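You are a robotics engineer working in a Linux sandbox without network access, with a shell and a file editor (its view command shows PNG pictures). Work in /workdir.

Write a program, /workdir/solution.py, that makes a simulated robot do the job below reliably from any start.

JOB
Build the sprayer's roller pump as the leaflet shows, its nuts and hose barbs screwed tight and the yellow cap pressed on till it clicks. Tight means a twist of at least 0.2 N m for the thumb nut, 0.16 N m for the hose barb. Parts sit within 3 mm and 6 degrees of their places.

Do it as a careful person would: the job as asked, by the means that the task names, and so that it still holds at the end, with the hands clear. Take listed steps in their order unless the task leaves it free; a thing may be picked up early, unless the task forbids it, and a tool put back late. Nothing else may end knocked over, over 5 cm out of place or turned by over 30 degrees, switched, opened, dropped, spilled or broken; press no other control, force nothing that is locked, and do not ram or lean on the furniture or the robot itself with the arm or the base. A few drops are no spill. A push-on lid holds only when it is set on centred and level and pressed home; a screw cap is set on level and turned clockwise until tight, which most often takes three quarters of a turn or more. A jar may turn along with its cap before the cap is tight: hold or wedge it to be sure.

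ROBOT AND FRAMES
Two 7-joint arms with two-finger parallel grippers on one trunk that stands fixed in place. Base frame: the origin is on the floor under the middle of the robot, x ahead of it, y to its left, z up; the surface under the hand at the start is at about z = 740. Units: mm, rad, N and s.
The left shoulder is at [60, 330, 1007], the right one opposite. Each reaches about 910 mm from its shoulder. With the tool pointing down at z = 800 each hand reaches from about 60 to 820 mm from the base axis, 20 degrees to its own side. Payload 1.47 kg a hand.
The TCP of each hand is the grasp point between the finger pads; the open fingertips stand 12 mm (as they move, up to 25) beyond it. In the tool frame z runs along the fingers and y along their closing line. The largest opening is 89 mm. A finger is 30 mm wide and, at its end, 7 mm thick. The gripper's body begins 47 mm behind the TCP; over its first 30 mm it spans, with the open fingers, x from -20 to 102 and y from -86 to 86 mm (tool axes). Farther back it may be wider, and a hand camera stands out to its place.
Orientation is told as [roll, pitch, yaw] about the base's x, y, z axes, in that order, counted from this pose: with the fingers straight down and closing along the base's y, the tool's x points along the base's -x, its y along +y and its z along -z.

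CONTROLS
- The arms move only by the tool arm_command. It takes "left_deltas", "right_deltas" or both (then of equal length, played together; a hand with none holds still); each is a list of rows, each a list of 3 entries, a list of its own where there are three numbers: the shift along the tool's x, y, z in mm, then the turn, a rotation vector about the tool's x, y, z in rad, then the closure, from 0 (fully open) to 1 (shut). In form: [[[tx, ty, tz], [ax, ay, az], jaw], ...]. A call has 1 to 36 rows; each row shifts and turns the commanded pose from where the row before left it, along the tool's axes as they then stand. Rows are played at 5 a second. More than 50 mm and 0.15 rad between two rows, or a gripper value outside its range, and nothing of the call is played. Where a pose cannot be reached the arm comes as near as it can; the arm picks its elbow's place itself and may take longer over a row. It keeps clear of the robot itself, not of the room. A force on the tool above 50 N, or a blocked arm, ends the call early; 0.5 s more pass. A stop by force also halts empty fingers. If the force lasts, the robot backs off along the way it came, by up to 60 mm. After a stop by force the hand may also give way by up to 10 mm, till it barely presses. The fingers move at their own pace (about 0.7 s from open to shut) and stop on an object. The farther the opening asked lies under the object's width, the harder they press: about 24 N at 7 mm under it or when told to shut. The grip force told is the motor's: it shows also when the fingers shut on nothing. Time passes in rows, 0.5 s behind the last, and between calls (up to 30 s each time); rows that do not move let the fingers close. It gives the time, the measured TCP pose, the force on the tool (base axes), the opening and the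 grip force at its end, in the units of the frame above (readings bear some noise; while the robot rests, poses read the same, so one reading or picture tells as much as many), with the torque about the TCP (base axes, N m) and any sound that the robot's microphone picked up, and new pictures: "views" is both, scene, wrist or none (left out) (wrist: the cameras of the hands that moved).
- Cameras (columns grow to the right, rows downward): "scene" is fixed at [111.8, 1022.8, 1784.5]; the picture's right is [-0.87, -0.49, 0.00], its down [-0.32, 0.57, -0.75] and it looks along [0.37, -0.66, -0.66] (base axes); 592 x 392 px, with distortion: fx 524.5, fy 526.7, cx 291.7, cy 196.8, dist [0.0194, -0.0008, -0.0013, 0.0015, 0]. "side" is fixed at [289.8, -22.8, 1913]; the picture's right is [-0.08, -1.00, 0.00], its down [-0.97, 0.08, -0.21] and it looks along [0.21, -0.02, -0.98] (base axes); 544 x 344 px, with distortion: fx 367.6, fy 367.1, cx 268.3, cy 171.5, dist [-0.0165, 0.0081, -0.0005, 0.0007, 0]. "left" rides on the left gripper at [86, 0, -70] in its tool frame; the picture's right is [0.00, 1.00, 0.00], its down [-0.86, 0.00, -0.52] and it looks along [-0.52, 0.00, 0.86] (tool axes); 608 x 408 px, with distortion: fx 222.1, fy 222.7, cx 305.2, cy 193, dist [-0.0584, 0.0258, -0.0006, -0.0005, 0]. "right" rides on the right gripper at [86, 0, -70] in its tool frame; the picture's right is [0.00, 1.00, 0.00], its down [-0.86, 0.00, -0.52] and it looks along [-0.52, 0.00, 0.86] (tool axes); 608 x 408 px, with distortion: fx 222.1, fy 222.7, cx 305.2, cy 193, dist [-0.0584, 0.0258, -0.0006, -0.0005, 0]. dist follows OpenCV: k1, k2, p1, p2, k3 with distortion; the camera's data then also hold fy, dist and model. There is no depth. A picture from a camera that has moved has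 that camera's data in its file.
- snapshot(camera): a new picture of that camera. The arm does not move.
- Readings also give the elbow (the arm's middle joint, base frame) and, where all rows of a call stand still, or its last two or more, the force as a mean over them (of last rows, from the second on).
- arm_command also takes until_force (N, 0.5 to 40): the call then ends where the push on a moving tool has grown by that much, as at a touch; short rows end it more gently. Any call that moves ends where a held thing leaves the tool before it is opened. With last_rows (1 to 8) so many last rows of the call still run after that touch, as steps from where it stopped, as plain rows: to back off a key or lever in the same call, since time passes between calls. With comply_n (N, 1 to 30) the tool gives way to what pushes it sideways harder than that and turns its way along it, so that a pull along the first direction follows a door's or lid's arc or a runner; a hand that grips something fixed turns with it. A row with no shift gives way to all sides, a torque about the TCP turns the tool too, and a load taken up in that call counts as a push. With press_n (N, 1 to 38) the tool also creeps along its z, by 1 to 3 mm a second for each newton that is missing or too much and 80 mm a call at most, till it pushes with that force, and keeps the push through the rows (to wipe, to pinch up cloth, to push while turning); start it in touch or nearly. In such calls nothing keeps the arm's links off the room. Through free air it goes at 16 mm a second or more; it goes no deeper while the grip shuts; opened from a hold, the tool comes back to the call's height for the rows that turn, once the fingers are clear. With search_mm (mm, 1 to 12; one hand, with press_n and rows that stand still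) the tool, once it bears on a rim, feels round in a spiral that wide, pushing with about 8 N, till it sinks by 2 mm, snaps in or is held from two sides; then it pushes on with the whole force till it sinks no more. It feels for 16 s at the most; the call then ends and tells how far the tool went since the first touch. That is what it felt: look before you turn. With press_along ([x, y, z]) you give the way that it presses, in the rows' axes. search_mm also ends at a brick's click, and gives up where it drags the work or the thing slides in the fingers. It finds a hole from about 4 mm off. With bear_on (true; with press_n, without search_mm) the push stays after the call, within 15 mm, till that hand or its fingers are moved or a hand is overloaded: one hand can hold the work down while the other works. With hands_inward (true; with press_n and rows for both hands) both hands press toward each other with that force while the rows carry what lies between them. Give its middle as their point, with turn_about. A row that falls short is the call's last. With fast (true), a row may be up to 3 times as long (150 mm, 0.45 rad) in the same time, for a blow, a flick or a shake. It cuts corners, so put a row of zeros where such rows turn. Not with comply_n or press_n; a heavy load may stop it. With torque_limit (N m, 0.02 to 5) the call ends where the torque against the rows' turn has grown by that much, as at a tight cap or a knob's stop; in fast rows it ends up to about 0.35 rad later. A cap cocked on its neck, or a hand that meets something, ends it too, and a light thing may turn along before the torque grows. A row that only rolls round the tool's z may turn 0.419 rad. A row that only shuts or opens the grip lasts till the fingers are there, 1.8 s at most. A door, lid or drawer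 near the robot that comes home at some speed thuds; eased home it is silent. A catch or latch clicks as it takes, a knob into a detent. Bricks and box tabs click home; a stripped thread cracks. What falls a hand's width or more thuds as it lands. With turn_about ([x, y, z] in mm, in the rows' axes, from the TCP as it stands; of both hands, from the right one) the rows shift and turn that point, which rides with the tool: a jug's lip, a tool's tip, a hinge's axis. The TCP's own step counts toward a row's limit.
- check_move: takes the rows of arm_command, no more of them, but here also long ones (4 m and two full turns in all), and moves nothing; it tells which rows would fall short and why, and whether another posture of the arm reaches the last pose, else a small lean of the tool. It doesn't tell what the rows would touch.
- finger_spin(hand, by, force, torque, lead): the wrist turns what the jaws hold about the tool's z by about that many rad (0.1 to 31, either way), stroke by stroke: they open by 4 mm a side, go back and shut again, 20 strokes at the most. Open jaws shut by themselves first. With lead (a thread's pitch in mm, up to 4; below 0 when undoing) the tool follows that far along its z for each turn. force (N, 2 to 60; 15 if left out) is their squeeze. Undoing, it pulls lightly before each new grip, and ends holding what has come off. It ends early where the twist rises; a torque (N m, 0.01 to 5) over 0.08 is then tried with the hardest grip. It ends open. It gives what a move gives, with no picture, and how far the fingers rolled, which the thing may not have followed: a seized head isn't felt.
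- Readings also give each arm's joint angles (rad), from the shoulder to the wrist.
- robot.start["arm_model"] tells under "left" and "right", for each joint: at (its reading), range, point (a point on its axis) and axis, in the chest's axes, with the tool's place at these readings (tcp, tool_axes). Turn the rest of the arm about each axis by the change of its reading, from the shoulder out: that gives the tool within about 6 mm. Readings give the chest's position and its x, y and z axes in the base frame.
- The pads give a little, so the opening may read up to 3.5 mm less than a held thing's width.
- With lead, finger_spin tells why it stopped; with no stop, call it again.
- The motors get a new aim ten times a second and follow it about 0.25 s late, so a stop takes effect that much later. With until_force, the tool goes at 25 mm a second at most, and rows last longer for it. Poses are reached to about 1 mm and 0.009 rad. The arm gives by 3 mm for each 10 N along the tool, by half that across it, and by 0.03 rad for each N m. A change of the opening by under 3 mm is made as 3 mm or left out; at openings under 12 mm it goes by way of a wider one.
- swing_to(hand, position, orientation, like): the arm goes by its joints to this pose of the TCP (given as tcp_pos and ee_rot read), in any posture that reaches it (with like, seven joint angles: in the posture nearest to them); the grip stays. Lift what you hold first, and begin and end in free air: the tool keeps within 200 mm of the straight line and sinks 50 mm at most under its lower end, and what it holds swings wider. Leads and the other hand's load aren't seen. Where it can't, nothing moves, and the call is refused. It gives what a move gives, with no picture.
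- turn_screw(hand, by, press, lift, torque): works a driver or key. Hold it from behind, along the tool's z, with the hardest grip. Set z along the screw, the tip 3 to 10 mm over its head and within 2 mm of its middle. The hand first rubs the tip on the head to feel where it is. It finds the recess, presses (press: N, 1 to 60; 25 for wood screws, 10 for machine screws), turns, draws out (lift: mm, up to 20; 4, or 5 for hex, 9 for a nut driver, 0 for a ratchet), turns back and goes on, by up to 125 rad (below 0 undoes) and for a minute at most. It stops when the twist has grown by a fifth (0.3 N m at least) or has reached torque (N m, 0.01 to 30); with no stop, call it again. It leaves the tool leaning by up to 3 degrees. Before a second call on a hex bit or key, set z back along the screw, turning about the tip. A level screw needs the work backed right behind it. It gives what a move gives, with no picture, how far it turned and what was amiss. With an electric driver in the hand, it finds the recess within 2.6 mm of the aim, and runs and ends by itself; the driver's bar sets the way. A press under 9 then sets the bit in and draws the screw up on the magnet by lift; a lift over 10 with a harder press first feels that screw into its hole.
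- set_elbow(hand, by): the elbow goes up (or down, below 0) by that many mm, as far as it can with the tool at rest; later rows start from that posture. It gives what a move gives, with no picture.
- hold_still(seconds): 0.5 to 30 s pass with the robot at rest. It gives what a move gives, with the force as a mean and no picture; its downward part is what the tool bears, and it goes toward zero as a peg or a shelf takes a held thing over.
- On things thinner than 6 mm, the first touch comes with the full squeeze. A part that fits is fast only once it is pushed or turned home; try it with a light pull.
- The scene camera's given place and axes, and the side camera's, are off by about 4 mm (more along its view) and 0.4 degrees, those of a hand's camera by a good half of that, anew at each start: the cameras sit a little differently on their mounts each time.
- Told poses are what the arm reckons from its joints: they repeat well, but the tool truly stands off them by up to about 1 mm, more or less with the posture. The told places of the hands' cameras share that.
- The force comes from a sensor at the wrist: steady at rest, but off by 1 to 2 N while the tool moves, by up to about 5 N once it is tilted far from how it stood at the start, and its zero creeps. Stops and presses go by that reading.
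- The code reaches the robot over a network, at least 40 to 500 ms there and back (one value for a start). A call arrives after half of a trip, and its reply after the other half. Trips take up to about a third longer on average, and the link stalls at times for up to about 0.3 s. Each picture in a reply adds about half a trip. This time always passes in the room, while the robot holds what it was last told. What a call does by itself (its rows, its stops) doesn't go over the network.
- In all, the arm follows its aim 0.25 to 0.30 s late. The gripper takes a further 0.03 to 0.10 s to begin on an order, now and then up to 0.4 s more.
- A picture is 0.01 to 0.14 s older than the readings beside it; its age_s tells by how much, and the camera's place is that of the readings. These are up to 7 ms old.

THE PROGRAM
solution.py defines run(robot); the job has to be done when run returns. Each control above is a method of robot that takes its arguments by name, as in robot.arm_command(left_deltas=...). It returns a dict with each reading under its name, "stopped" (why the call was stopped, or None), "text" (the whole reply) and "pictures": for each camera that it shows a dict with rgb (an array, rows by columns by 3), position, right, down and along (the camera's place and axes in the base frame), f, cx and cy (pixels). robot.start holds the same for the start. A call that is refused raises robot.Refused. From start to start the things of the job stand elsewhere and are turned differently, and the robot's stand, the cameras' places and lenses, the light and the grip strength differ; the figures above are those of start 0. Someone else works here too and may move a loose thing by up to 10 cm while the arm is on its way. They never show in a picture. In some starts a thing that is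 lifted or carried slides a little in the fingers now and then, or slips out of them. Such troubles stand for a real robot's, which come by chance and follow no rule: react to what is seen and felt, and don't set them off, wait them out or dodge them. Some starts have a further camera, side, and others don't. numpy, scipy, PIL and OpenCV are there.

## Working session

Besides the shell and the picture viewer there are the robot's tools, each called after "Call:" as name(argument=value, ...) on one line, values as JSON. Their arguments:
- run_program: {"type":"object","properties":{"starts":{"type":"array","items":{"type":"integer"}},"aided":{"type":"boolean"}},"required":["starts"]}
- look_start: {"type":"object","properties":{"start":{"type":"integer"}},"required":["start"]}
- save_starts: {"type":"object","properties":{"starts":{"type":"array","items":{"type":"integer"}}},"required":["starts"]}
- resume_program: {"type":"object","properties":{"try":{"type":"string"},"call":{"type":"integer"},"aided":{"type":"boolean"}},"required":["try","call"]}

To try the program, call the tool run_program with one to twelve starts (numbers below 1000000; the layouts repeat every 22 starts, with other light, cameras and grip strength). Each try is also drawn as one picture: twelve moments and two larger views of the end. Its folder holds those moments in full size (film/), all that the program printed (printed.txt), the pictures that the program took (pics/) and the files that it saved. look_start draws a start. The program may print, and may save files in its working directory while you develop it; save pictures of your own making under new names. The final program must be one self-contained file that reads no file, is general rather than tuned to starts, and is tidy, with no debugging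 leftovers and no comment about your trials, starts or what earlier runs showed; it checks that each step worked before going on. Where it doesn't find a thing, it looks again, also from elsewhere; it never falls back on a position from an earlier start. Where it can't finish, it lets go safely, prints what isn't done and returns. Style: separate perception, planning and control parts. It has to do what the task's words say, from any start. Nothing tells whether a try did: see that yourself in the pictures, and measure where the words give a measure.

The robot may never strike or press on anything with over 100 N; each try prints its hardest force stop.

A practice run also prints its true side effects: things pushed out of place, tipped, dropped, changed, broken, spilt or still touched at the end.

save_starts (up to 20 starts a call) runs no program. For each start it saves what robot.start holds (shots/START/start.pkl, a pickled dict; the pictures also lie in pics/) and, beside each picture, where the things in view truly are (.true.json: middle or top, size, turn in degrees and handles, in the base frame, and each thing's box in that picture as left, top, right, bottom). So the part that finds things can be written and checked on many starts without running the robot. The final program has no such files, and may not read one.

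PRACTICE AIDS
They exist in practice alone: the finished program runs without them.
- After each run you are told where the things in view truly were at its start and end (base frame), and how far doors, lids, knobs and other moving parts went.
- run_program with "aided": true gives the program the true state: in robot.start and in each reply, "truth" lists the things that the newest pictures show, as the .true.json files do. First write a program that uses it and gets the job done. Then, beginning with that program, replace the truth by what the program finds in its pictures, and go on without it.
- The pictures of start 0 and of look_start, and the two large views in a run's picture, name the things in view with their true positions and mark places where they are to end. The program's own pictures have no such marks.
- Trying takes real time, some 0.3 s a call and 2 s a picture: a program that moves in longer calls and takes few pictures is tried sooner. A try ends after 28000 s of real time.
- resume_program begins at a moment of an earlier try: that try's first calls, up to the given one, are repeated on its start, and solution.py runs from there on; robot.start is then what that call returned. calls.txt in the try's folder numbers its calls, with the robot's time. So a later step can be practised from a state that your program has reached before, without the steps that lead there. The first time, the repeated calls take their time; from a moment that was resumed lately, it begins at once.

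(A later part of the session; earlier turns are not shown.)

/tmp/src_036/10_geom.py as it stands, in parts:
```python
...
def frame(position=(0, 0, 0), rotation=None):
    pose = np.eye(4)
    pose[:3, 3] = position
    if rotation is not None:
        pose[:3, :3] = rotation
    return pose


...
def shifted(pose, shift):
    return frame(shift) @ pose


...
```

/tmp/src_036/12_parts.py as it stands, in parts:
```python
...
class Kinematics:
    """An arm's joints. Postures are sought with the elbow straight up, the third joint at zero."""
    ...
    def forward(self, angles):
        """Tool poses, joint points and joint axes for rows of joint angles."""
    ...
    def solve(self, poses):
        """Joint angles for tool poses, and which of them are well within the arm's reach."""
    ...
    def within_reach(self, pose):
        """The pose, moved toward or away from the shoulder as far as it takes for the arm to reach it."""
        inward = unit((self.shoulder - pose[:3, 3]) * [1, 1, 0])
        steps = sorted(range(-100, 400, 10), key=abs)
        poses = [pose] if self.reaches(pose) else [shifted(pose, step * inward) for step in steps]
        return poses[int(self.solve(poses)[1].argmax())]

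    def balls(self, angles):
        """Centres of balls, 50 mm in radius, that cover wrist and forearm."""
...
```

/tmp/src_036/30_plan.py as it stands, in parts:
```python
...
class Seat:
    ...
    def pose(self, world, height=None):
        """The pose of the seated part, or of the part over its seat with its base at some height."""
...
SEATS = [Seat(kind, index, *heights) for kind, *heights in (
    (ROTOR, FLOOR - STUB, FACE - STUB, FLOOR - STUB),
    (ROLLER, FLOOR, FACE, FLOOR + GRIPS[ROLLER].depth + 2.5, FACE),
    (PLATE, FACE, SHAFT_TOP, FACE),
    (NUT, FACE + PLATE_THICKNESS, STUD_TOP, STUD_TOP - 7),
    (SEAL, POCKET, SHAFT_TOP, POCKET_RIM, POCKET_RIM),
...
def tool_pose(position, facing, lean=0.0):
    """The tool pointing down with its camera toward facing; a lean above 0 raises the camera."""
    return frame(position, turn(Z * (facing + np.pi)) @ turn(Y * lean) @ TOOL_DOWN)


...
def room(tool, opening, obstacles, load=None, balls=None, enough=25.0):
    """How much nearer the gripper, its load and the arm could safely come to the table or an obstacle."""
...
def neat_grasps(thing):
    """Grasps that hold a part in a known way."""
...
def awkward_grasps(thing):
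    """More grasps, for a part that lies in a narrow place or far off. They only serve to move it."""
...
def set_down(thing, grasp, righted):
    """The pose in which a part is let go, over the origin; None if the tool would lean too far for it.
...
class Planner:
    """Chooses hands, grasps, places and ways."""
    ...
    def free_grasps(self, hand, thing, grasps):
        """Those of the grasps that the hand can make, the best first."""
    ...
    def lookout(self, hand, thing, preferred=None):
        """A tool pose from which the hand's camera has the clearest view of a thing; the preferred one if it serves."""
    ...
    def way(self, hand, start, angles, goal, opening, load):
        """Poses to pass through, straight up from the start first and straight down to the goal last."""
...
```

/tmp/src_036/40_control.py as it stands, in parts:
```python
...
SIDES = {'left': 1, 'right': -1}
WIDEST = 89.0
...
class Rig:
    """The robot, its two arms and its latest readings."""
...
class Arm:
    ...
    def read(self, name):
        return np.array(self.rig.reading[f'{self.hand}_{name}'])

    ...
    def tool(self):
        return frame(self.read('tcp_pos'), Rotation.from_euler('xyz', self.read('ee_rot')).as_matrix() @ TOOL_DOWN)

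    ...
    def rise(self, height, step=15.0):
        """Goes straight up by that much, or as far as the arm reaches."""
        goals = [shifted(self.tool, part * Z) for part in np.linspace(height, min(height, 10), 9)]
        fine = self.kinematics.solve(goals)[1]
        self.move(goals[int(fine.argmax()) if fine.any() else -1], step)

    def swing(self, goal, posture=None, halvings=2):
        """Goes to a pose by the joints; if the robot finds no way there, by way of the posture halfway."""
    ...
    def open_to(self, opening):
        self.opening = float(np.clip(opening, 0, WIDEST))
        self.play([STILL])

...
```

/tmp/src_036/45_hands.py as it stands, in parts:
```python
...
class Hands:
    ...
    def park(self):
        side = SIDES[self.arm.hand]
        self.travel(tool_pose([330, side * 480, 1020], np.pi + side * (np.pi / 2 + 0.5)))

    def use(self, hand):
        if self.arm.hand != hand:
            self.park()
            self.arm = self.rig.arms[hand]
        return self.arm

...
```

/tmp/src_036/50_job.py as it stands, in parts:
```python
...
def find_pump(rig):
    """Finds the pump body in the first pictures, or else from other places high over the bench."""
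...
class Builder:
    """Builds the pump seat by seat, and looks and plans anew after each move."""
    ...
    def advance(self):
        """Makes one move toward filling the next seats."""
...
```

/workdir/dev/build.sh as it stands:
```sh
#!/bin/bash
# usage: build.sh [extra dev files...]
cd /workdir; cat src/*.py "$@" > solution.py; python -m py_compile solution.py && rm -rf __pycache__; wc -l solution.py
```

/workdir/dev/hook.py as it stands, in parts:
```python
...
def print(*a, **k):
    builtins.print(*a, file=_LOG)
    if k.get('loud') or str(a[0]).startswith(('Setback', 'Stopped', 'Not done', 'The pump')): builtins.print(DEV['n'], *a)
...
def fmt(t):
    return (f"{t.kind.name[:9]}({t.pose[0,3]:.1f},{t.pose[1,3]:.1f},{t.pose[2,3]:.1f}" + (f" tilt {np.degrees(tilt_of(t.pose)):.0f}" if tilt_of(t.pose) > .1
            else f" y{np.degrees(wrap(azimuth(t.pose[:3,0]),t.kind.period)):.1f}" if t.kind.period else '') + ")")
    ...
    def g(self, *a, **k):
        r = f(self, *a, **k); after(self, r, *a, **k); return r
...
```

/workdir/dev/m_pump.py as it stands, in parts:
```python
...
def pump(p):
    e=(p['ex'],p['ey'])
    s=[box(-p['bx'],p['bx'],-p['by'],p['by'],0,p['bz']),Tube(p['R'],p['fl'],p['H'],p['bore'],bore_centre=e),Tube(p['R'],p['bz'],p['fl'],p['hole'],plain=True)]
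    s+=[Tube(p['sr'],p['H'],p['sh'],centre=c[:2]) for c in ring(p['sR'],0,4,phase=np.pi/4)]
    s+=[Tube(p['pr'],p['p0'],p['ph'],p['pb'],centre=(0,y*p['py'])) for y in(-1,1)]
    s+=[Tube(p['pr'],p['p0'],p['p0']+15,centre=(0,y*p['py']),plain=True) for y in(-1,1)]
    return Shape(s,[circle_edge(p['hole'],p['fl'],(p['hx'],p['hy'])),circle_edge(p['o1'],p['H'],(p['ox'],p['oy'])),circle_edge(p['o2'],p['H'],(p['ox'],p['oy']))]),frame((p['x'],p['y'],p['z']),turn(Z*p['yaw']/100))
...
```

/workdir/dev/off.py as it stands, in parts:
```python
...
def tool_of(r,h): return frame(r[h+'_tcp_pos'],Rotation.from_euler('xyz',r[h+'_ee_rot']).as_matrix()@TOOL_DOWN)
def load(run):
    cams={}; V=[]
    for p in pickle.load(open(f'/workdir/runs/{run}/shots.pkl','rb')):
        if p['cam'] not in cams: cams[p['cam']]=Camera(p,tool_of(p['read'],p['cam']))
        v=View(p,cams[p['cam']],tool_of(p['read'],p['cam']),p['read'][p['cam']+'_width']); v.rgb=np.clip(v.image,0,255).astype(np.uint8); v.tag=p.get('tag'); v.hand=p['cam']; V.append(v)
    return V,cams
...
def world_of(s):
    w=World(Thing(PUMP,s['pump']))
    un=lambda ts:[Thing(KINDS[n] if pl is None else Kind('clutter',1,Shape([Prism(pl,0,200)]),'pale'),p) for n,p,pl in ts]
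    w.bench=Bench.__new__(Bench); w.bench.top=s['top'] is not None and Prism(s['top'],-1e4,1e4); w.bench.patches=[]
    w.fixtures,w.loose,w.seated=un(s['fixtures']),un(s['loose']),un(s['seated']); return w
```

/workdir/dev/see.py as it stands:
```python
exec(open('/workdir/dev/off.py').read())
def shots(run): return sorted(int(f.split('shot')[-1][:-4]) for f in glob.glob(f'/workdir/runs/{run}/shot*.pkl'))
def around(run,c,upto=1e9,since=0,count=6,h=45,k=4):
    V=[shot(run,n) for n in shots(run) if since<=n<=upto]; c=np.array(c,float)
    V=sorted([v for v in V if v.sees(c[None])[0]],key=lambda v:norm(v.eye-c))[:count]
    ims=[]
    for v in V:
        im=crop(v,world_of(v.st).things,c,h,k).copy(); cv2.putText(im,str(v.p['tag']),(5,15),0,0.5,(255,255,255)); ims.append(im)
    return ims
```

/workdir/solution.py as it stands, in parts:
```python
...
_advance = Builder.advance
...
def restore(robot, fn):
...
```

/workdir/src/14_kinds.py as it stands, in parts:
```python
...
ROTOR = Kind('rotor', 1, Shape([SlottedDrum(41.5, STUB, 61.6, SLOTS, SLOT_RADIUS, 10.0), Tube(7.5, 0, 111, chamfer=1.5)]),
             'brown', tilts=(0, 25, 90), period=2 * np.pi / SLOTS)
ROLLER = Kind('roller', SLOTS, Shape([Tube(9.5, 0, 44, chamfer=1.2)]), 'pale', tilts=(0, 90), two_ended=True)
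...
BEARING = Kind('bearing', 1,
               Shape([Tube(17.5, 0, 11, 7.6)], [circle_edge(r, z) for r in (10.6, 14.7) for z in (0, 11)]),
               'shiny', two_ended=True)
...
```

```bash
cd /workdir; grep -n -E "top seal|Setback.*seal|perched" runs/036_start160/log.txt | sed 's/  */ /g' | cut -c1-120 | tail -12; cat dev/ed.py; cat > /tmp/pl.py <<'E'
exec(open('/workdir/dev/see.py').read())
def planner_of(run,n):
    st=pickle.load(open(f'/workdir/runs/{run}/state{n}.pkl','rb')); w=world_of(st); s=st['start']
    ch=frame(s['chest position'],np.transpose(s['chest axes']))
    return st,w,Planner(w,{h:Kinematics(s['arm_model'][h],ch) for h in SIDES})
if __name__=='__main__':
  for run,n,kind in (('036_start164',512,ROLLER),('036_start162',95,ROTOR)):
    st,w,P=planner_of(run,n); th=[t for t in w.loose if t.kind is kind][-1]; print(fmt(th),th.middle-w.pump.pose[:3,3],th.axis)
    for name,G in (('neat',neat_grasps(th)),('awk',awkward_grasps(th))):
        for h in SIDES:
            F=list(itertools.islice(P.free_grasps(h,th,G),10))
            print(name,h,len(G),'free',len(F),[(round(np.degrees(np.arcsin(g.tool[2,0]))),set_down(th,g,True) is not None,set_down(th,g,False) is not None) for g in F])
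    print([(round(np.degrees(np.arcsin(g.tool[2,0]))),[round(room(g.tool,g.width+7,[o]),1) for o in (w.pump,*w.seated[:1])]) for g in neat_grasps(th)])
E
OMP_NUM_THREADS=1 timeout 500 python /tmp/pl.py
```

```text
524: # perched roller(571.8,255.9,824.0 tilt 88) 1.07 err [ 0.03 -0.5 0.87] tilt 90 yaw 106.0
659: # perched thumb nut(624.9,253.1,836.3 tilt 91) 0.98 err [-0.22 -0.09 0.2 ] tilt 90 yaw 136.0
894: # perched thumb nut(609.7,266.2,836.3 tilt 90) 0.92 err [-0.19 -1.01 0.24] tilt 90 yaw -37.0
1039: # perched thumb nut(607.8,248.6,830.5 tilt 66) 1.01 err [ 0.37 -1.2 0.13] tilt 66 yaw -137.0
1178:Setback: DROPPED the seal.
1209:Setback: there is no way to fetch the seal.
1240:Setback: the seal is not where it was.
1274: # top seal(599.9,199.5,822.7) 0.68 err [ 29.89 -7.45 -10.28] tilt 140 yaw -175.0
1278: # top seal(599.9,199.5,822.7) 0.56 err [ 29.89 -7.45 -10.28] tilt 140 yaw -175.0
1403: # perched bearing(559.0,208.8,831.4) 0.95 err [ 0.79 -0.18 0.91] tilt 0 yaw -7.0
def sub(f,a,b,n=1):
    s=open(f).read(); assert s.count(a)>=1,(f,a); assert n!=1 or s.count(a)==1,(f,a,s.count(a)); open(f,'w').write(s.replace(a,b))
def between(f,a,b,new):
    s=open(f).read(); assert s.count(a)==1,(f,a,s.count(a)); i=s.index(a); j=s.index(b,i+len(a)) if b else len(s); open(f,'w').write(s[:i]+new+s[j:])
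R='/workdir/'
G,S,K,V,W,P,C,H,J=[R+'src/'+n+'.py' for n in '10_geom 12_parts 14_kinds 20_view 25_world 30_plan 40_control 45_hands 50_job'.split()]; D=R+'dev/hook.py'
roller(571.7,-6.6,824.7 tilt 90) [-44.44   8.38  84.83] [-0.73  0.68  0.  ]
neat left 14 free 0 []
neat right 14 free 0 []
awk left 320 free 10 [(0, False, True), (0, False, True), (0, False, True), (0, False, True), (0, False, True), (0, False, True), (0, False, True), (0, False, True), (0, False, True), (0, False, True)]
awk right 320 free 10 [(0, False, True), (0, False, True), (0, False, True), (0, False, True), (0, False, True), (0, False, True), (0, False, True), (0, False, True), (17, False, True), (17, False, True)]
[(-34, [-3.7, 9.9]), (-30, [-3.6, 9.4]), (-25, [-3.6, 8.7]), (0, [-4.0, 4.7]), (15, [0.4, -3.8]), (30, [0.4, -9.7]), (42, [0.4, -9.4]), (-34, [0.4, -11.3]), (-30, [0.4, -11.5]), (-25, [0.4, -9.5]), (0, [-4.0, 4.7]), (15, [-4.1, 6.6]), (30, [-3.6, 9.4]), (42, [-3.7, 9.9])]
rotor(637.4,205.1,800.8 tilt 66) [-12.49  -1.5   83.35] [-0.91 -0.12  0.41]
neat left 14 free 10 [(0, False, True), (0, False, True), (-25, False, True), (0, True, True), (-30, False, True), (15, False, True), (-34, False, True), (0, True, True), (15, False, True), (30, False, True)]
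neat right 14 free 10 [(15, False, True), (15, False, True), (-25, True, True), (30, False, True), (-30, True, True), (-25, True, True), (-34, True, True), (30, False, True), (-30, True, True), (42, True, True)]
awk left 1256 free 10 [(-17, False, True), (0, False, True), (17, False, True), (0, False, True), (0, False, True), (-17, False, True), (0, False, True), (32, False, True), (-17, False, True), (0, False, True)]
awk right 1256 free 10 [(17, False, True), (-17, False, True), (-17, False, True), (17, False, True), (32, False, True), (17, False, True), (17, False, True), (17, False, True), (32, False, True), (32, False, True)]
[(-34, [4.1]), (-30, [4.8]), (-25, [5.8]), (0, [6.3]), (15, [7.6]), (30, [9.5]), (42, [10.3]), (-34, [10.0]), (-30, [9.5]), (-25, [8.9]), (0, [6.3]), (15, [6.1]), (30, [4.8]), (42, [2.8])]
```

```bash
cd /workdir; sed -n 1526,1541p runs/036_start160/log.txt | sed 's/  */ /g' | cut -c1-220; for k in seal bearing roller; do echo $k; grep -h "# top $k" runs/03[03]_*/log.txt | sed 's/.*) //' | awk '{printf "%.1f\n",$1}' | sort | uniq -c | tr '\n' ' '; echo; done
```

```text
1663 r swing t3690 [564.6 163.9 899.7] F [ 0.6 -0.3 -0.6] w 88.8 g 0.1 tw -0.01 
1665 r swing t3693 [564.8 164.5 900.6] F [ 0.6 0. -0.8] w 88.8 g 0.0 tw -0.02 
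1667 r swing t3696 [565. 164.6 900.3] F [ 0.5 -0.3 -0.8] w 88.8 g 0.1 tw -0.02 
 # map ['pump body(600.0,199.5,740.1 y-0.1)', 'rotor(599.5,199.3,752.7 y2.9)', 'roller(622.7,224.5,770.7)', 'roller(597.5,231.2,770.6)', 'roller(574.7,221.4,770.6)', 'roller(566.9,196.8,770.6)', 'roller(577.2,172.7,770.7
1669 r swing t3729 [ 329.9 -480.6 1019.4] F [ 0.8 0. -0.9] w 88.8 g 0.0 tw -0.02 cpu34.5
1670 l swing t3732 [788.1 748.2 868. ] F [-0.7 1. 0.3] w 88.4 g 0.1 tw 0.02 
1672 l swing t3765 [ 329.7 480.2 1020.1] F [-0.3 -0.2 0.9] w 88.4 g 0.0 tw 0.02 cpu30.3
1673 r swing t3768 [598.1 -98. 882.8] F [ 0.5 -0.1 -0.6] w 88.8 g 0.0 tw -0.02 
== state 1674 next bearing 4
 # plan left bearing(592.9,-96.8,771.7 tilt 87) lean -30 face -180 open 49/35 cost 8.6 -> [371.82 -95.45 765.67]
1675 r swing t3800 [ 330.7 -479.8 1020.1] F [ 0.6 -0.2 -0.8] w 88.8 g 0.0 tw -0.01 cpu28.5
1676 l swing t3802 [592.2 243.4 858.6] F [-2.3 0. 2.3] w 88.8 g 1.1 tw -0.06 {'stopped': 'stopped (left hand): the force on the tool passed its limit at 50 N (the readings are from after the stop)', 'stops so far': '1, t
1677 l arm_c 2 t3803 [591.6 244.9 858.6] F [-0.7 0.3 0.3] w 88.8 g 0.2 tw 0.01 {'stops so far': '1, the hardest at 50 N'} 
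Setback: the left arm did not get there: stopped (left hand): the force on the tool passed its limit at 50 N (the readings are from after the stop); the commanded pose is now the measured one.
1678 l arm_c 8 t3806 [591.7 244.2 914.1] F [-0.6 0.4 -0.2] w 88.4 g 0.1 tw 0.01 {'stops so far': '1, the hardest at 50 N'} 
== state 1678 next bearing 4
seal
     10 0.9 
bearing
      1 0.6       2 0.8       7 0.9 
roller
      1 0.5      12 0.8       5 0.9     174 1.0 
```

```bash
cd /workdir; cat > /tmp/w.py <<'E'
__name__='x'
exec(open('/tmp/pl.py').read())
st,w,P=planner_of('036_start160',1674); s=st['start']
plan=P.plan([t for t in w.loose if t.kind is BEARING],[SEATS[i] for i in st['seats']][:1],'right'); print(plan.hand,plan.grasp.tool)
arm=P.arms['left']; start=tool_of(s,'left'); q=np.array(s['left_joint angles'])
goal=arm.within_reach(P.lookout('left',plan.thing,shifted(plan.grasp.tool,60*Z))); print(goal)
ends=P.way('left',start,q,goal,88.8,None)
for e in ends: print(e[:3,3], arm.solve(e))
print(q)
qs=[q]+[arm.solve(e)[0][0] for e in ends[1:]]
for a,b in zip(qs,qs[1:]):
    path=np.linspace(a,b,14); T=arm.forward(path)[0]
    for t,bl in zip(T,arm.balls(path)): print(t[:3,3],t[:3,2],round(room(t,88.8,w.things,None,bl),1))
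st2=pickle.load(open('/workdir/runs/036_start160/state1678.pkl','rb')); print(st2['start']['left_joint angles'],st2['start']['left_tcp_pos'],tool_of(st2['start'],'left')[:3,2])
E
OMP_NUM_THREADS=1 timeout 500 python /tmp/w.py
```

```text
left [[ -0.87  -0.     0.5  583.22]
 [ -0.     1.     0.   -96.78]
 [ -0.5    0.    -0.87 788.55]
 [  0.     0.     0.     1.  ]]
[[ -0.87  -0.     0.5  583.22]
 [ -0.     1.     0.   -96.78]
 [ -0.5    0.    -0.87 848.55]
 [  0.     0.     0.     1.  ]]
[ 330.2  480.1 1020.2] (array([[-0.51, -0.58,  0.  ,  2.41, -0.  ,  1.31, -1.58]]), array([ True]))
[583.22 -96.78 848.55] (array([[ 0.75,  0.61,  0.  ,  1.68, -0.69,  0.57, -1.86]]), array([ True]))
[-0.49 -0.58 -0.01  2.41 -0.01  1.31 -1.57]
[ 330.52  479.9  1020.52] [-0. -0. -1.] 25.0
[ 367.25  475.52 1019.86] [-0.    0.05 -1.  ] 25.0
[ 406.19  464.47 1017.5 ] [ 0.01  0.11 -0.99] 25.0
[ 446.12  446.06 1013.3 ] [ 0.04  0.16 -0.99] 25.0
[ 485.68  419.86 1007.1 ] [ 0.07  0.2  -0.98] 25.0
[523.36 385.69 998.79] [ 0.12  0.23 -0.97] 25.0
[557.59 343.65 988.26] [ 0.17  0.25 -0.95] 25.0
[586.81 294.18 975.42] [ 0.23  0.25 -0.94] 25.0
[609.48 238.02 960.2 ] [ 0.29  0.25 -0.93] 25.0
[624.2  176.23 942.59] [ 0.34  0.22 -0.91] 25.0
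[629.76 110.15 922.56] [ 0.4   0.19 -0.9 ] 25.0
[625.18  41.39 900.17] [ 0.44  0.13 -0.89] 25.0
[609.78 -28.24 875.46] [ 0.48  0.07 -0.88] 25.0
[583.22 -96.78 848.55] [ 0.5   0.   -0.87] 25.0
[0.25, 0.255, 0.007, 1.901, -0.328, 0.976, -2.021] [591.7, 244.2, 914.1] [ 0.1   0.25 -0.96]
```

```bash
cd /workdir; grep -n -E "^ *(167[4-7])\b" runs/036_start160/calls.txt | cut -c1-400; tail -3 runs/036_start160/calls.txt | cut -c1-300; ls runs/036_start160 | grep -v -E "shot|state"
```

```text
1674:1674 3768.2 s snapshot
1675:1675 3800.2 s swing_to
1676:1676 3802.3 s swing_to
1677:1677 3803.3 s arm_command
1728 3965.7 s swing_to
1729 3965.8 s snapshot
1730 3994.1 s swing_to
calls.txt
film
film.png
log.txt
pics
printed.txt
solution.py
```

```bash
cd /workdir; cat > /tmp/x10.py <<'E'
def run(robot):
    rig = Rig(robot)
    for h, side in SIDES.items():
        rig.arms[h].swing(tool_pose([330, side * 480, 1020], np.pi + side * (np.pi / 2 + 0.5)))
    a = rig.arms['left']; print(rig.reading['t'], a.read('joint angles'))
    g = tool_pose([583.22, -96.78, 848.55], np.pi, -np.radians(30)); print(a.kinematics.solve(g))
    try: a.swing(g)
    except Setback as e: print(e)
    print(rig.reading['text'])
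E
dev/build.sh /tmp/x10.py
```

```text
2249 solution.py
```

Call:
run_program(starts=[160], aided=true)

```text
start 160: the program ran to its end; ended at 9 s after 3 calls; force stops 0; side effects: none; picture: runs/037_start160/film.png
truly, at the start (base frame, mm): slotted rotor middle [374.0, 275.0, 795.0], turned 172.0 degrees; pump roller middle [679.0, -71.0, 762.0], turned 151.0 degrees; pump roller middle [481.0, -46.0, 762.0], turned -151.0 degrees; pump roller middle [643.0, -237.0, 762.0], turned -68.0 degrees; pump roller middle [777.0, -269.0, 762.0], turned 32.0 degrees; pump roller middle [474.0, 250.0, 762.0], turned -99.0 degrees; pump roller middle [753.0, 186.0, 762.0], turned -41.0 degrees; pump roller middle [788.0, -149.0, 762.0], turned -12.0 degrees; pump roller middle [729.0, 113.0, 762.0], turned 42.0 degrees; end plate middle [582.0, 612.0, 752.0], turned 66.0 degrees; shaft seal middle [816.0, 525.0, 744.0], turned 32.0 degrees; pump bearing middle [911.0, 455.0, 745.0], turned 77.0 degrees; thumb nut middle [749.0, -98.0, 751.0], turned 93.0 degrees; thumb nut middle [596.0, -215.0, 751.0], turned -128.0 degrees; thumb nut middle [690.0, -10.0, 751.0], turned 96.0 degrees; thumb nut middle [656.0, -146.0, 751.0], turned 133.0 degrees
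truly, at the end (base frame, mm): slotted rotor middle [374.0, 275.0, 795.0], turned 172.0 degrees; pump roller middle [679.0, -71.0, 762.0], turned 151.0 degrees; pump roller middle [481.0, -46.0, 762.0], turned -151.0 degrees; pump roller middle [643.0, -237.0, 762.0], turned -68.0 degrees; pump roller middle [777.0, -269.0, 762.0], turned 32.0 degrees; pump roller middle [474.0, 250.0, 762.0], turned -99.0 degrees; pump roller middle [753.0, 186.0, 762.0], turned -41.0 degrees; pump roller middle [788.0, -149.0, 762.0], turned -12.0 degrees; pump roller middle [729.0, 113.0, 762.0], turned 42.0 degrees; end plate middle [582.0, 612.0, 752.0], turned 66.0 degrees; shaft seal middle [816.0, 525.0, 744.0], turned 32.0 degrees; pump bearing middle [911.0, 455.0, 745.0], turned 77.0 degrees; thumb nut middle [749.0, -98.0, 751.0], turned 93.0 degrees; thumb nut middle [596.0, -215.0, 751.0], turned -128.0 degrees; thumb nut middle [690.0, -10.0, 751.0], turned 96.0 degrees; thumb nut middle [656.0, -146.0, 751.0], turned 133.0 degrees
5.7 [-0.499 -0.585 -0.003  2.416 -0.005  1.309 -1.571]
(array([[ 0.74855713,  0.60852817,  0.        ,  1.6767397 , -0.68761074,
         0.5658023 , -1.85790075]]), array([ True]))
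t: 8.7
left_tcp_pos: [583.7, -94.9, 848.1]
left_ee_rot: [0.0, -0.523, 0.002]
left_contact_force: [-0.1, -0.4, 0.1]
left_wrist_torque: [0.05, -0.01, 0.04]
left_width: 88.8
left_grasp_force: 0.1
left_joint angles: [0.728, 0.607, 0.021, 1.679, -0.707, 0.569, -1.848]
left_elbow: [216.1, 189.2, 1217.8]
right_tcp_pos: [329.7, -479.6, 1019.8]
right_ee_rot: [0.004, 0.002, -2.07]
right_contact_force: [-0.2, 0.2, -0.2]
right_wrist_torque: [-0.02, -0.03, -0.01]
right_width: 88.8
right_grasp_force: 0.0
right_joint angles: [-0.499, -0.588, -0.007, 2.421, -0.002, 1.307, -1.576]
right_elbow: [-45.3, -272.9, 1279.9]
chest position: [0.1, -0.0, 1007.1]
chest axes: [[1.0, 0.0, 0.0], [0.0, 1.0, 0.0], [0.0, 0.0, 1.0]]
```

View /workdir/runs/037_start160/film.png

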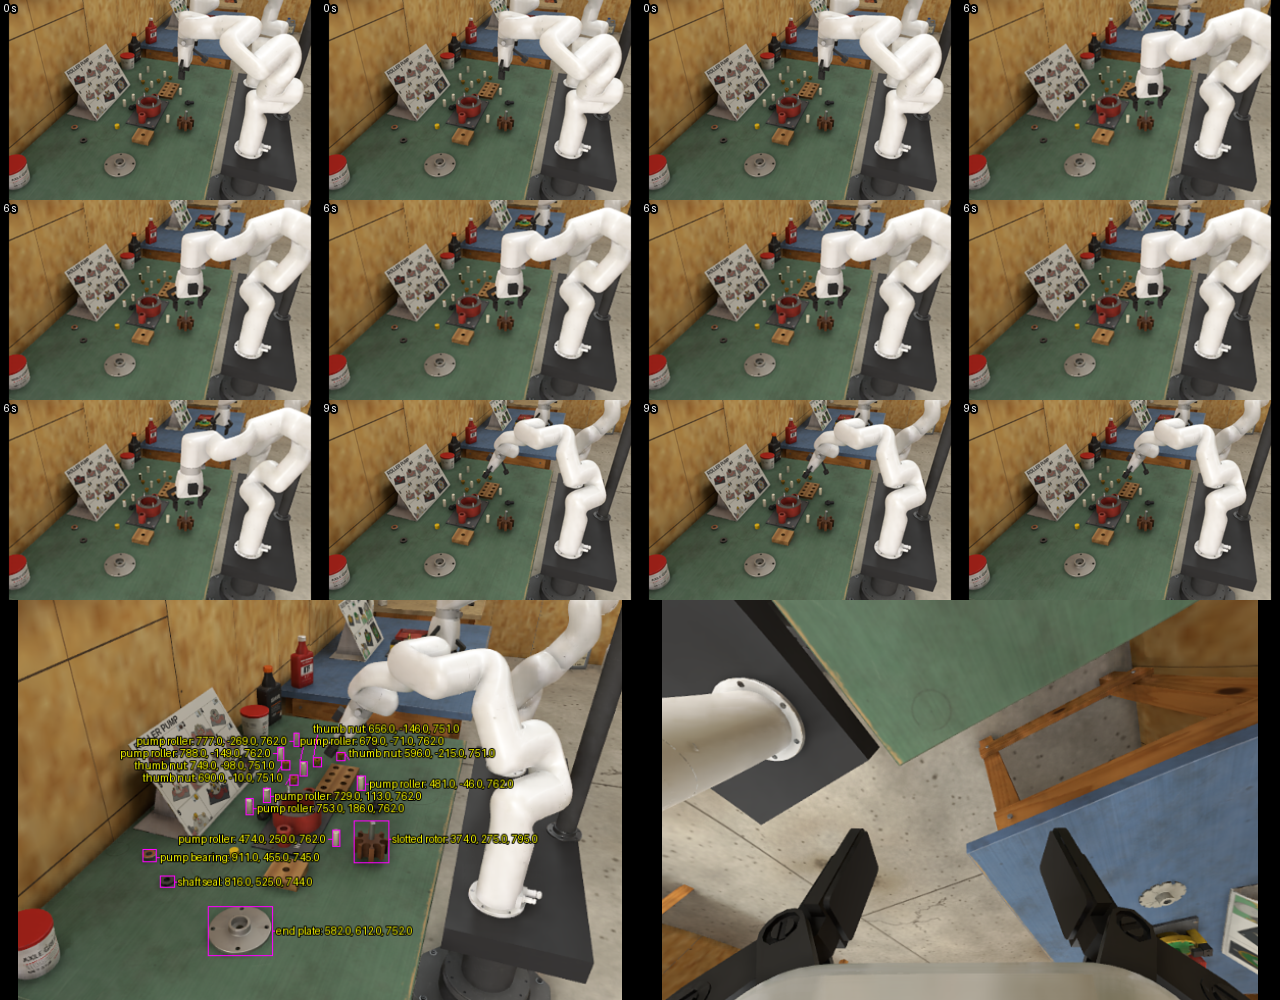

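```bash
cd /workdir; cat > /tmp/w2.py <<'E'
__name__='x'
exec(open('/tmp/pl.py').read())
st,w,P=planner_of('036_start160',1674); s=st['start']; arm=P.arms['left']; q0=np.array(s['left_joint angles'])
st2=pickle.load(open('/workdir/runs/036_start160/state1678.pkl','rb')); T=shifted(tool_of(st2['start'],'left'),-55*Z); q=arm.solve(T)[0][0]; print(q)
for f in (0.5,0.55,0.6,0.7,0.8,0.9,1): 
    qq=q0+(q-q0)/f; t=arm.forward(qq[None])[0][0]; print(f,qq,t[:3,3],t[:3,2],t[:3,0])
print([fmt(t) for t in w.loose], st['shunned'][-2:])
E
OMP_NUM_THREADS=1 timeout 500 python /tmp/w2.py
```

```text
[ 0.25  0.33  0.    1.96 -0.36  0.85 -1.97]
0.5 [ 0.99  1.25  0.01  1.51 -0.72  0.38 -2.37] [ 383.88 -150.93  519.49] [ 0.25  0.05 -0.97] [-0.61  0.78 -0.12]
0.55 [ 0.86  1.08  0.01  1.59 -0.65  0.46 -2.3 ] [ 465.4  -105.42  587.28] [ 0.26  0.1  -0.96] [-0.8   0.57 -0.16]
0.6 [ 0.74  0.94  0.01  1.66 -0.6   0.53 -2.24] [520.79 -52.96 643.14] [ 0.25  0.15 -0.96] [-0.91  0.37 -0.18]
0.7 [ 0.57  0.72  0.    1.77 -0.51  0.64 -2.14] [579.53  47.67 727.34] [ 0.22  0.21 -0.95] [-0.98  0.01 -0.22]
0.8 [ 0.43  0.56  0.    1.85 -0.45  0.73 -2.07] [598.99 130.35 785.94] [ 0.17  0.24 -0.96] [-0.94 -0.26 -0.23]
0.9 [ 0.33  0.43  0.    1.91 -0.4   0.79 -2.02] [599.67 194.66 827.99] [ 0.13  0.25 -0.96] [-0.86 -0.46 -0.24]
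1 [ 0.25  0.33  0.    1.96 -0.36  0.85 -1.97] [591.7 244.2 859.1] [ 0.1   0.25 -0.96] [-0.77 -0.6  -0.23]
['cap(706.2,379.2,739.4)', 'hose b(423.1,61.3,756.5 tilt 99)', 'hose b(705.8,219.7,756.3 tilt 98)', 'bearin(592.9,-96.8,771.7 tilt 87)'] [('left', array([[  0.82,  -0.52,   0.25, 559.58],
       [ -0.5 ,  -0.85,  -0.15, 308.  ],
       [  0.3 ,   0.  ,  -0.96, 776.85],
       [  0.  ,   0.  ,   0.  ,   1.  ]])), ('left', array([[  0.46,  -0.88,   0.14, 422.09],
       [ -0.84,  -0.48,  -0.26, 255.31],
       [  0.3 ,  -0.  ,  -0.96, 777.33],
       [  0.  ,   0.  ,   0.  ,   1.  ]]))]
```

```bash
cd /workdir; cat > /tmp/x10.py <<'E'
def run(robot):
    rig = Rig(robot); np.set_printoptions(precision=2, suppress=True)
    for h, side in SIDES.items():
        rig.arms[h].swing(tool_pose([330, side * 480, 1020], np.pi + side * (np.pi / 2 + 0.5)))
    a = rig.arms['left']; side = 1
    for dz in (-20, -40):
        a.swing(tool_pose([330, side * 480, 1020 + dz], np.pi + side * (np.pi / 2 + 0.5))); t = rig.reading['t']
        g = tool_pose([583.22, -96.78, 848.55 + dz], np.pi, -np.radians(30))
        try: a.swing(g)
        except Setback as e: print(e)
        print(dz, rig.reading['t'] - t, a.read('joint angles'), a.read('tcp_pos'))
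        a.rise(120)
E
dev/build.sh /tmp/x10.py
```

```text
2252 solution.py
```

Call:
run_program(starts=[160], aided=true)

```text
start 160: the program ran to its end; ended at 22 s after 8 calls; force stops 0; side effects: none; picture: runs/038_start160/film.png
truly, at the start (base frame, mm): slotted rotor middle [374.0, 275.0, 795.0], turned 172.0 degrees; pump roller middle [679.0, -71.0, 762.0], turned 151.0 degrees; pump roller middle [481.0, -46.0, 762.0], turned -151.0 degrees; pump roller middle [643.0, -237.0, 762.0], turned -68.0 degrees; pump roller middle [777.0, -269.0, 762.0], turned 32.0 degrees; pump roller middle [474.0, 250.0, 762.0], turned -99.0 degrees; pump roller middle [753.0, 186.0, 762.0], turned -41.0 degrees; pump roller middle [788.0, -149.0, 762.0], turned -12.0 degrees; pump roller middle [729.0, 113.0, 762.0], turned 42.0 degrees; end plate middle [582.0, 612.0, 752.0], turned 66.0 degrees; shaft seal middle [816.0, 525.0, 744.0], turned 32.0 degrees; pump bearing middle [911.0, 455.0, 745.0], turned 77.0 degrees; thumb nut middle [749.0, -98.0, 751.0], turned 93.0 degrees; thumb nut middle [596.0, -215.0, 751.0], turned -128.0 degrees; thumb nut middle [690.0, -10.0, 751.0], turned 96.0 degrees; thumb nut middle [656.0, -146.0, 751.0], turned 133.0 degrees
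truly, at the end (base frame, mm): slotted rotor middle [374.0, 275.0, 795.0], turned 172.0 degrees; pump roller middle [679.0, -71.0, 762.0], turned 151.0 degrees; pump roller middle [481.0, -46.0, 762.0], turned -151.0 degrees; pump roller middle [643.0, -237.0, 762.0], turned -68.0 degrees; pump roller middle [777.0, -269.0, 762.0], turned 32.0 degrees; pump roller middle [474.0, 250.0, 762.0], turned -99.0 degrees; pump roller middle [753.0, 186.0, 762.0], turned -41.0 degrees; pump roller middle [788.0, -149.0, 762.0], turned -12.0 degrees; pump roller middle [729.0, 113.0, 762.0], turned 42.0 degrees; end plate middle [582.0, 612.0, 752.0], turned 66.0 degrees; shaft seal middle [816.0, 525.0, 744.0], turned 32.0 degrees; pump bearing middle [911.0, 455.0, 745.0], turned 77.0 degrees; thumb nut middle [749.0, -98.0, 751.0], turned 93.0 degrees; thumb nut middle [596.0, -215.0, 751.0], turned -128.0 degrees; thumb nut middle [690.0, -10.0, 751.0], turned 96.0 degrees; thumb nut middle [656.0, -146.0, 751.0], turned 133.0 degrees
-20 3.0999999999999996 [ 0.72  0.64  0.02  1.68 -0.75  0.54 -1.8 ] [583.7 -96.5 828.3]
-40 3.0999999999999996 [ 0.72  0.68  0.02  1.68 -0.78  0.51 -1.77] [583.7 -95.6 808.6]
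```

```bash
mkdir -p /tmp/rp; cd /tmp/rp; cat > r.py <<'E'
exec(open('/workdir/runs/036_start160/solution.py').read())
print=builtins.print
class R:
    start={}
    class Refused(Exception): pass
    n=0
    def swing_to(s,hand,position,orientation,like):
        print(hand,np.array(position),np.array(orientation),np.array(like)); s.n+=1
        if s.n>2: raise SystemExit
        return {hand+'_tcp_pos':position,hand+'_ee_rot':orientation,hand+'_joint angles':like,'stopped':None,'t':0}
    def arm_command(s,**k): print(k); raise SystemExit
    def snapshot(s,**k): print(k); raise SystemExit
b=restore(R(),'/workdir/runs/036_start160/state1674.pkl'); print({k:v for k,v in b.rig.reading.items() if 'joint' in k or 'elbow' in k}); _advance(b)
E
OMP_NUM_THREADS=1 timeout 300 python r.py | cut -c1-420; python - <<'E'
import pickle
s=pickle.load(open('/workdir/runs/036_start160/state1678.pkl','rb'))['start']; print({k:v for k,v in s.items() if 'joint' in k or 'elbow' in k or 'rot' in k or 'stop' in k})
E
```

```text
{'left_joint angles': [-0.494, -0.581, -0.01, 2.412, -0.005, 1.314, -1.573], 'left_elbow': [-43.0, 275.1, 1281.0], 'right_joint angles': [0.389, 0.466, 0.023, 1.665, -0.014, 1.011, 0.009], 'right_elbow': [225.0, -260.7, 1244.9], "left joints allow a turn about the tool's z of": [4.887, -2.793], "right joints allow a turn about the tool's z of": [2.618, -3.316]}
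   # plan left bearing(592.9,-96.8,771.7 tilt 87) lean -30 face -180 open 49/35 cost 8.6 -> [371.82 -95.45 765.67]
right [ 330. -480. 1020.] [ 0.    0.   -2.07] [-0.51 -0.59  0.    2.42  0.    1.31 -1.58]
1675 r swing   t0 [ 330. -480. 1020.] F [ 0.5 -0.1 -0.6] w 88.8 g 0.0 tw -0.02  
left [583.22 -96.78 848.55] [ 0.   -0.52  0.  ] [ 0.75  0.61  0.    1.68 -0.69  0.57 -1.86]
1676 l swing   t0 [583.22 -96.78 848.55] F [-0.4 -0.1  0.7] w 88.4 g 0.0 tw 0.02  
{'left_deltas': [[[0.0, 0.0, 0.0], [0.0, 0.0, 0.0], 0.449438202247191]]}
{'stopped': None, 'left_ee_rot': [0.133, -0.235, 0.665], 'left_joint angles': [0.25, 0.255, 0.007, 1.901, -0.328, 0.976, -2.021], 'left_elbow': [181.1, 299.0, 1277.1], 'right_ee_rot': [-0.002, 0.0, -2.073], 'right_joint angles': [-0.497, -0.583, -0.007, 2.414, -0.003, 1.314, -1.571], 'right_elbow': [-42.9, -273.9, 1280.3], "left joints allow a turn about the tool's z of": [1.047, -5.236], 'stopped in row 25 (left hand)': "the force on the tool changed by as much as was asked; the commanded pose now lies on the row's line, as far along as the tool got", 'stopped in row 2 (left hand)': 'it sank and bears again, or is held from two sides; the commanded pose is now the measured one', "right joints allow a turn about the tool's z of": [2.618, -3.316], 'stopped in row 25 (right hand)': "the force on the tool changed by as much as was asked; the commanded pose now lies on the row's line, as far along as the tool got", 'stopped in row 24 (right hand)': "the force on the tool changed by as much as was asked; the commanded pose now lies on the row's line, as far along as the tool got", 'stopped in row 1 (right hand)': 'the held thing left the tool; the commanded pose is now the measured one', 'stopped in row 26 (right hand)': 'the torque grew by the amount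 asked; the commanded pose is now the measured one', 'stopped in row 5 (left hand)': 'the torque grew by the amount asked; the commanded pose is now the measured one', 'stopped in row 8 (left hand)': 'the torque grew by the amount asked; the commanded pose is now the measured one', 'stopped in row 24 (left hand)': "the force on the tool changed by as much as was asked; the commanded pose now lies on the row's line, as far along as the tool got", 'stopped in row 30 (left hand)': 'the torque grew by the amount asked; the commanded pose is now the measured one', 'stops so far': '1, the hardest at 50 N', 'stopped (left hand)': 'the force on the tool passed its limit at 50 N (the readings are from after the stop); the commanded pose is now the measured one'}
```

```bash
cd /workdir; cat > /tmp/x10.py <<'E'
def run(robot):
    rig = Rig(robot); np.set_printoptions(precision=2, suppress=True)
    b = Builder(rig, find_pump(rig))
    while len(b.open_seats) == len(SEATS): b.advance()
    b.hands.park(); b.hands.use('right'); b.hands.park(); a = b.hands.use('left'); a.open_to(WIDEST)
    for dz in (0, 0, 3, -3, 10):
        a.swing(tool_pose([330, 480, 1020], np.pi + (np.pi / 2 + 0.5))); t = rig.reading['t']
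        g = tool_pose([583.22, -96.78, 848.55 + dz], np.pi, -np.radians(30))
        try: a.swing(g)
        except Setback as e: print(e)
        print(dz, rig.reading['t'] - t, a.read('joint angles'), a.read('tcp_pos'))
        a.rise(120)
E
dev/build.sh /tmp/x10.py
```

```text
2252 solution.py
```

Call:
run_program(starts=[160], aided=true)

```text
start 160: the program ran to its end; ended at 165 s after 84 calls; force stops 0; side effects: none; picture: runs/039_start160/film.png
truly, at the start (base frame, mm): slotted rotor middle [374.0, 275.0, 795.0], turned 172.0 degrees; pump roller middle [679.0, -71.0, 762.0], turned 151.0 degrees; pump roller middle [481.0, -46.0, 762.0], turned -151.0 degrees; pump roller middle [643.0, -237.0, 762.0], turned -68.0 degrees; pump roller middle [777.0, -269.0, 762.0], turned 32.0 degrees; pump roller middle [474.0, 250.0, 762.0], turned -99.0 degrees; pump roller middle [753.0, 186.0, 762.0], turned -41.0 degrees; pump roller middle [788.0, -149.0, 762.0], turned -12.0 degrees; pump roller middle [729.0, 113.0, 762.0], turned 42.0 degrees; end plate middle [582.0, 612.0, 752.0], turned 66.0 degrees; shaft seal middle [816.0, 525.0, 744.0], turned 32.0 degrees; pump bearing middle [911.0, 455.0, 745.0], turned 77.0 degrees; thumb nut middle [749.0, -98.0, 751.0], turned 93.0 degrees; thumb nut middle [596.0, -215.0, 751.0], turned -128.0 degrees; thumb nut middle [690.0, -10.0, 751.0], turned 96.0 degrees; thumb nut middle [656.0, -146.0, 751.0], turned 133.0 degrees
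truly, at the end (base frame, mm): slotted rotor middle [601.0, 200.0, 808.0], turned -180.0 degrees; pump roller middle [679.0, -71.0, 762.0], turned 151.0 degrees; pump roller middle [481.0, -46.0, 762.0], turned -151.0 degrees; pump roller middle [643.0, -237.0, 762.0], turned -68.0 degrees; pump roller middle [777.0, -269.0, 762.0], turned 32.0 degrees; pump roller middle [474.0, 250.0, 762.0], turned -99.0 degrees; pump roller middle [753.0, 186.0, 762.0], turned -41.0 degrees; pump roller middle [788.0, -149.0, 762.0], turned -12.0 degrees; pump roller middle [729.0, 113.0, 762.0], turned 42.0 degrees; end plate middle [582.0, 612.0, 752.0], turned 66.0 degrees; shaft seal middle [816.0, 525.0, 744.0], turned 32.0 degrees; pump bearing middle [911.0, 455.0, 745.0], turned 77.0 degrees; thumb nut middle [749.0, -98.0, 751.0], turned 93.0 degrees; thumb nut middle [596.0, -215.0, 751.0], turned -128.0 degrees; thumb nut middle [690.0, -10.0, 751.0], turned 96.0 degrees; thumb nut middle [656.0, -146.0, 751.0], turned 133.0 degrees
0 3.000000000000014 [ 0.72  0.61  0.03  1.68 -0.71  0.57 -1.85] [584.4 -95.2 848.6]
0 3.0 [ 0.72  0.61  0.03  1.67 -0.7   0.58 -1.85] [584.1 -95.7 848.4]
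3 3.0999999999999943 [ 0.73  0.6   0.02  1.68 -0.7   0.56 -1.85] [583.4 -95.9 851.9]
-3 2.1999999999999886 [ 0.73  0.62  0.02  1.67 -0.71  0.58 -1.84] [583.8 -96.7 845.5]
10 3.0 [ 0.73  0.59  0.03  1.68 -0.69  0.59 -1.86] [583.6 -95.  858.6]
```

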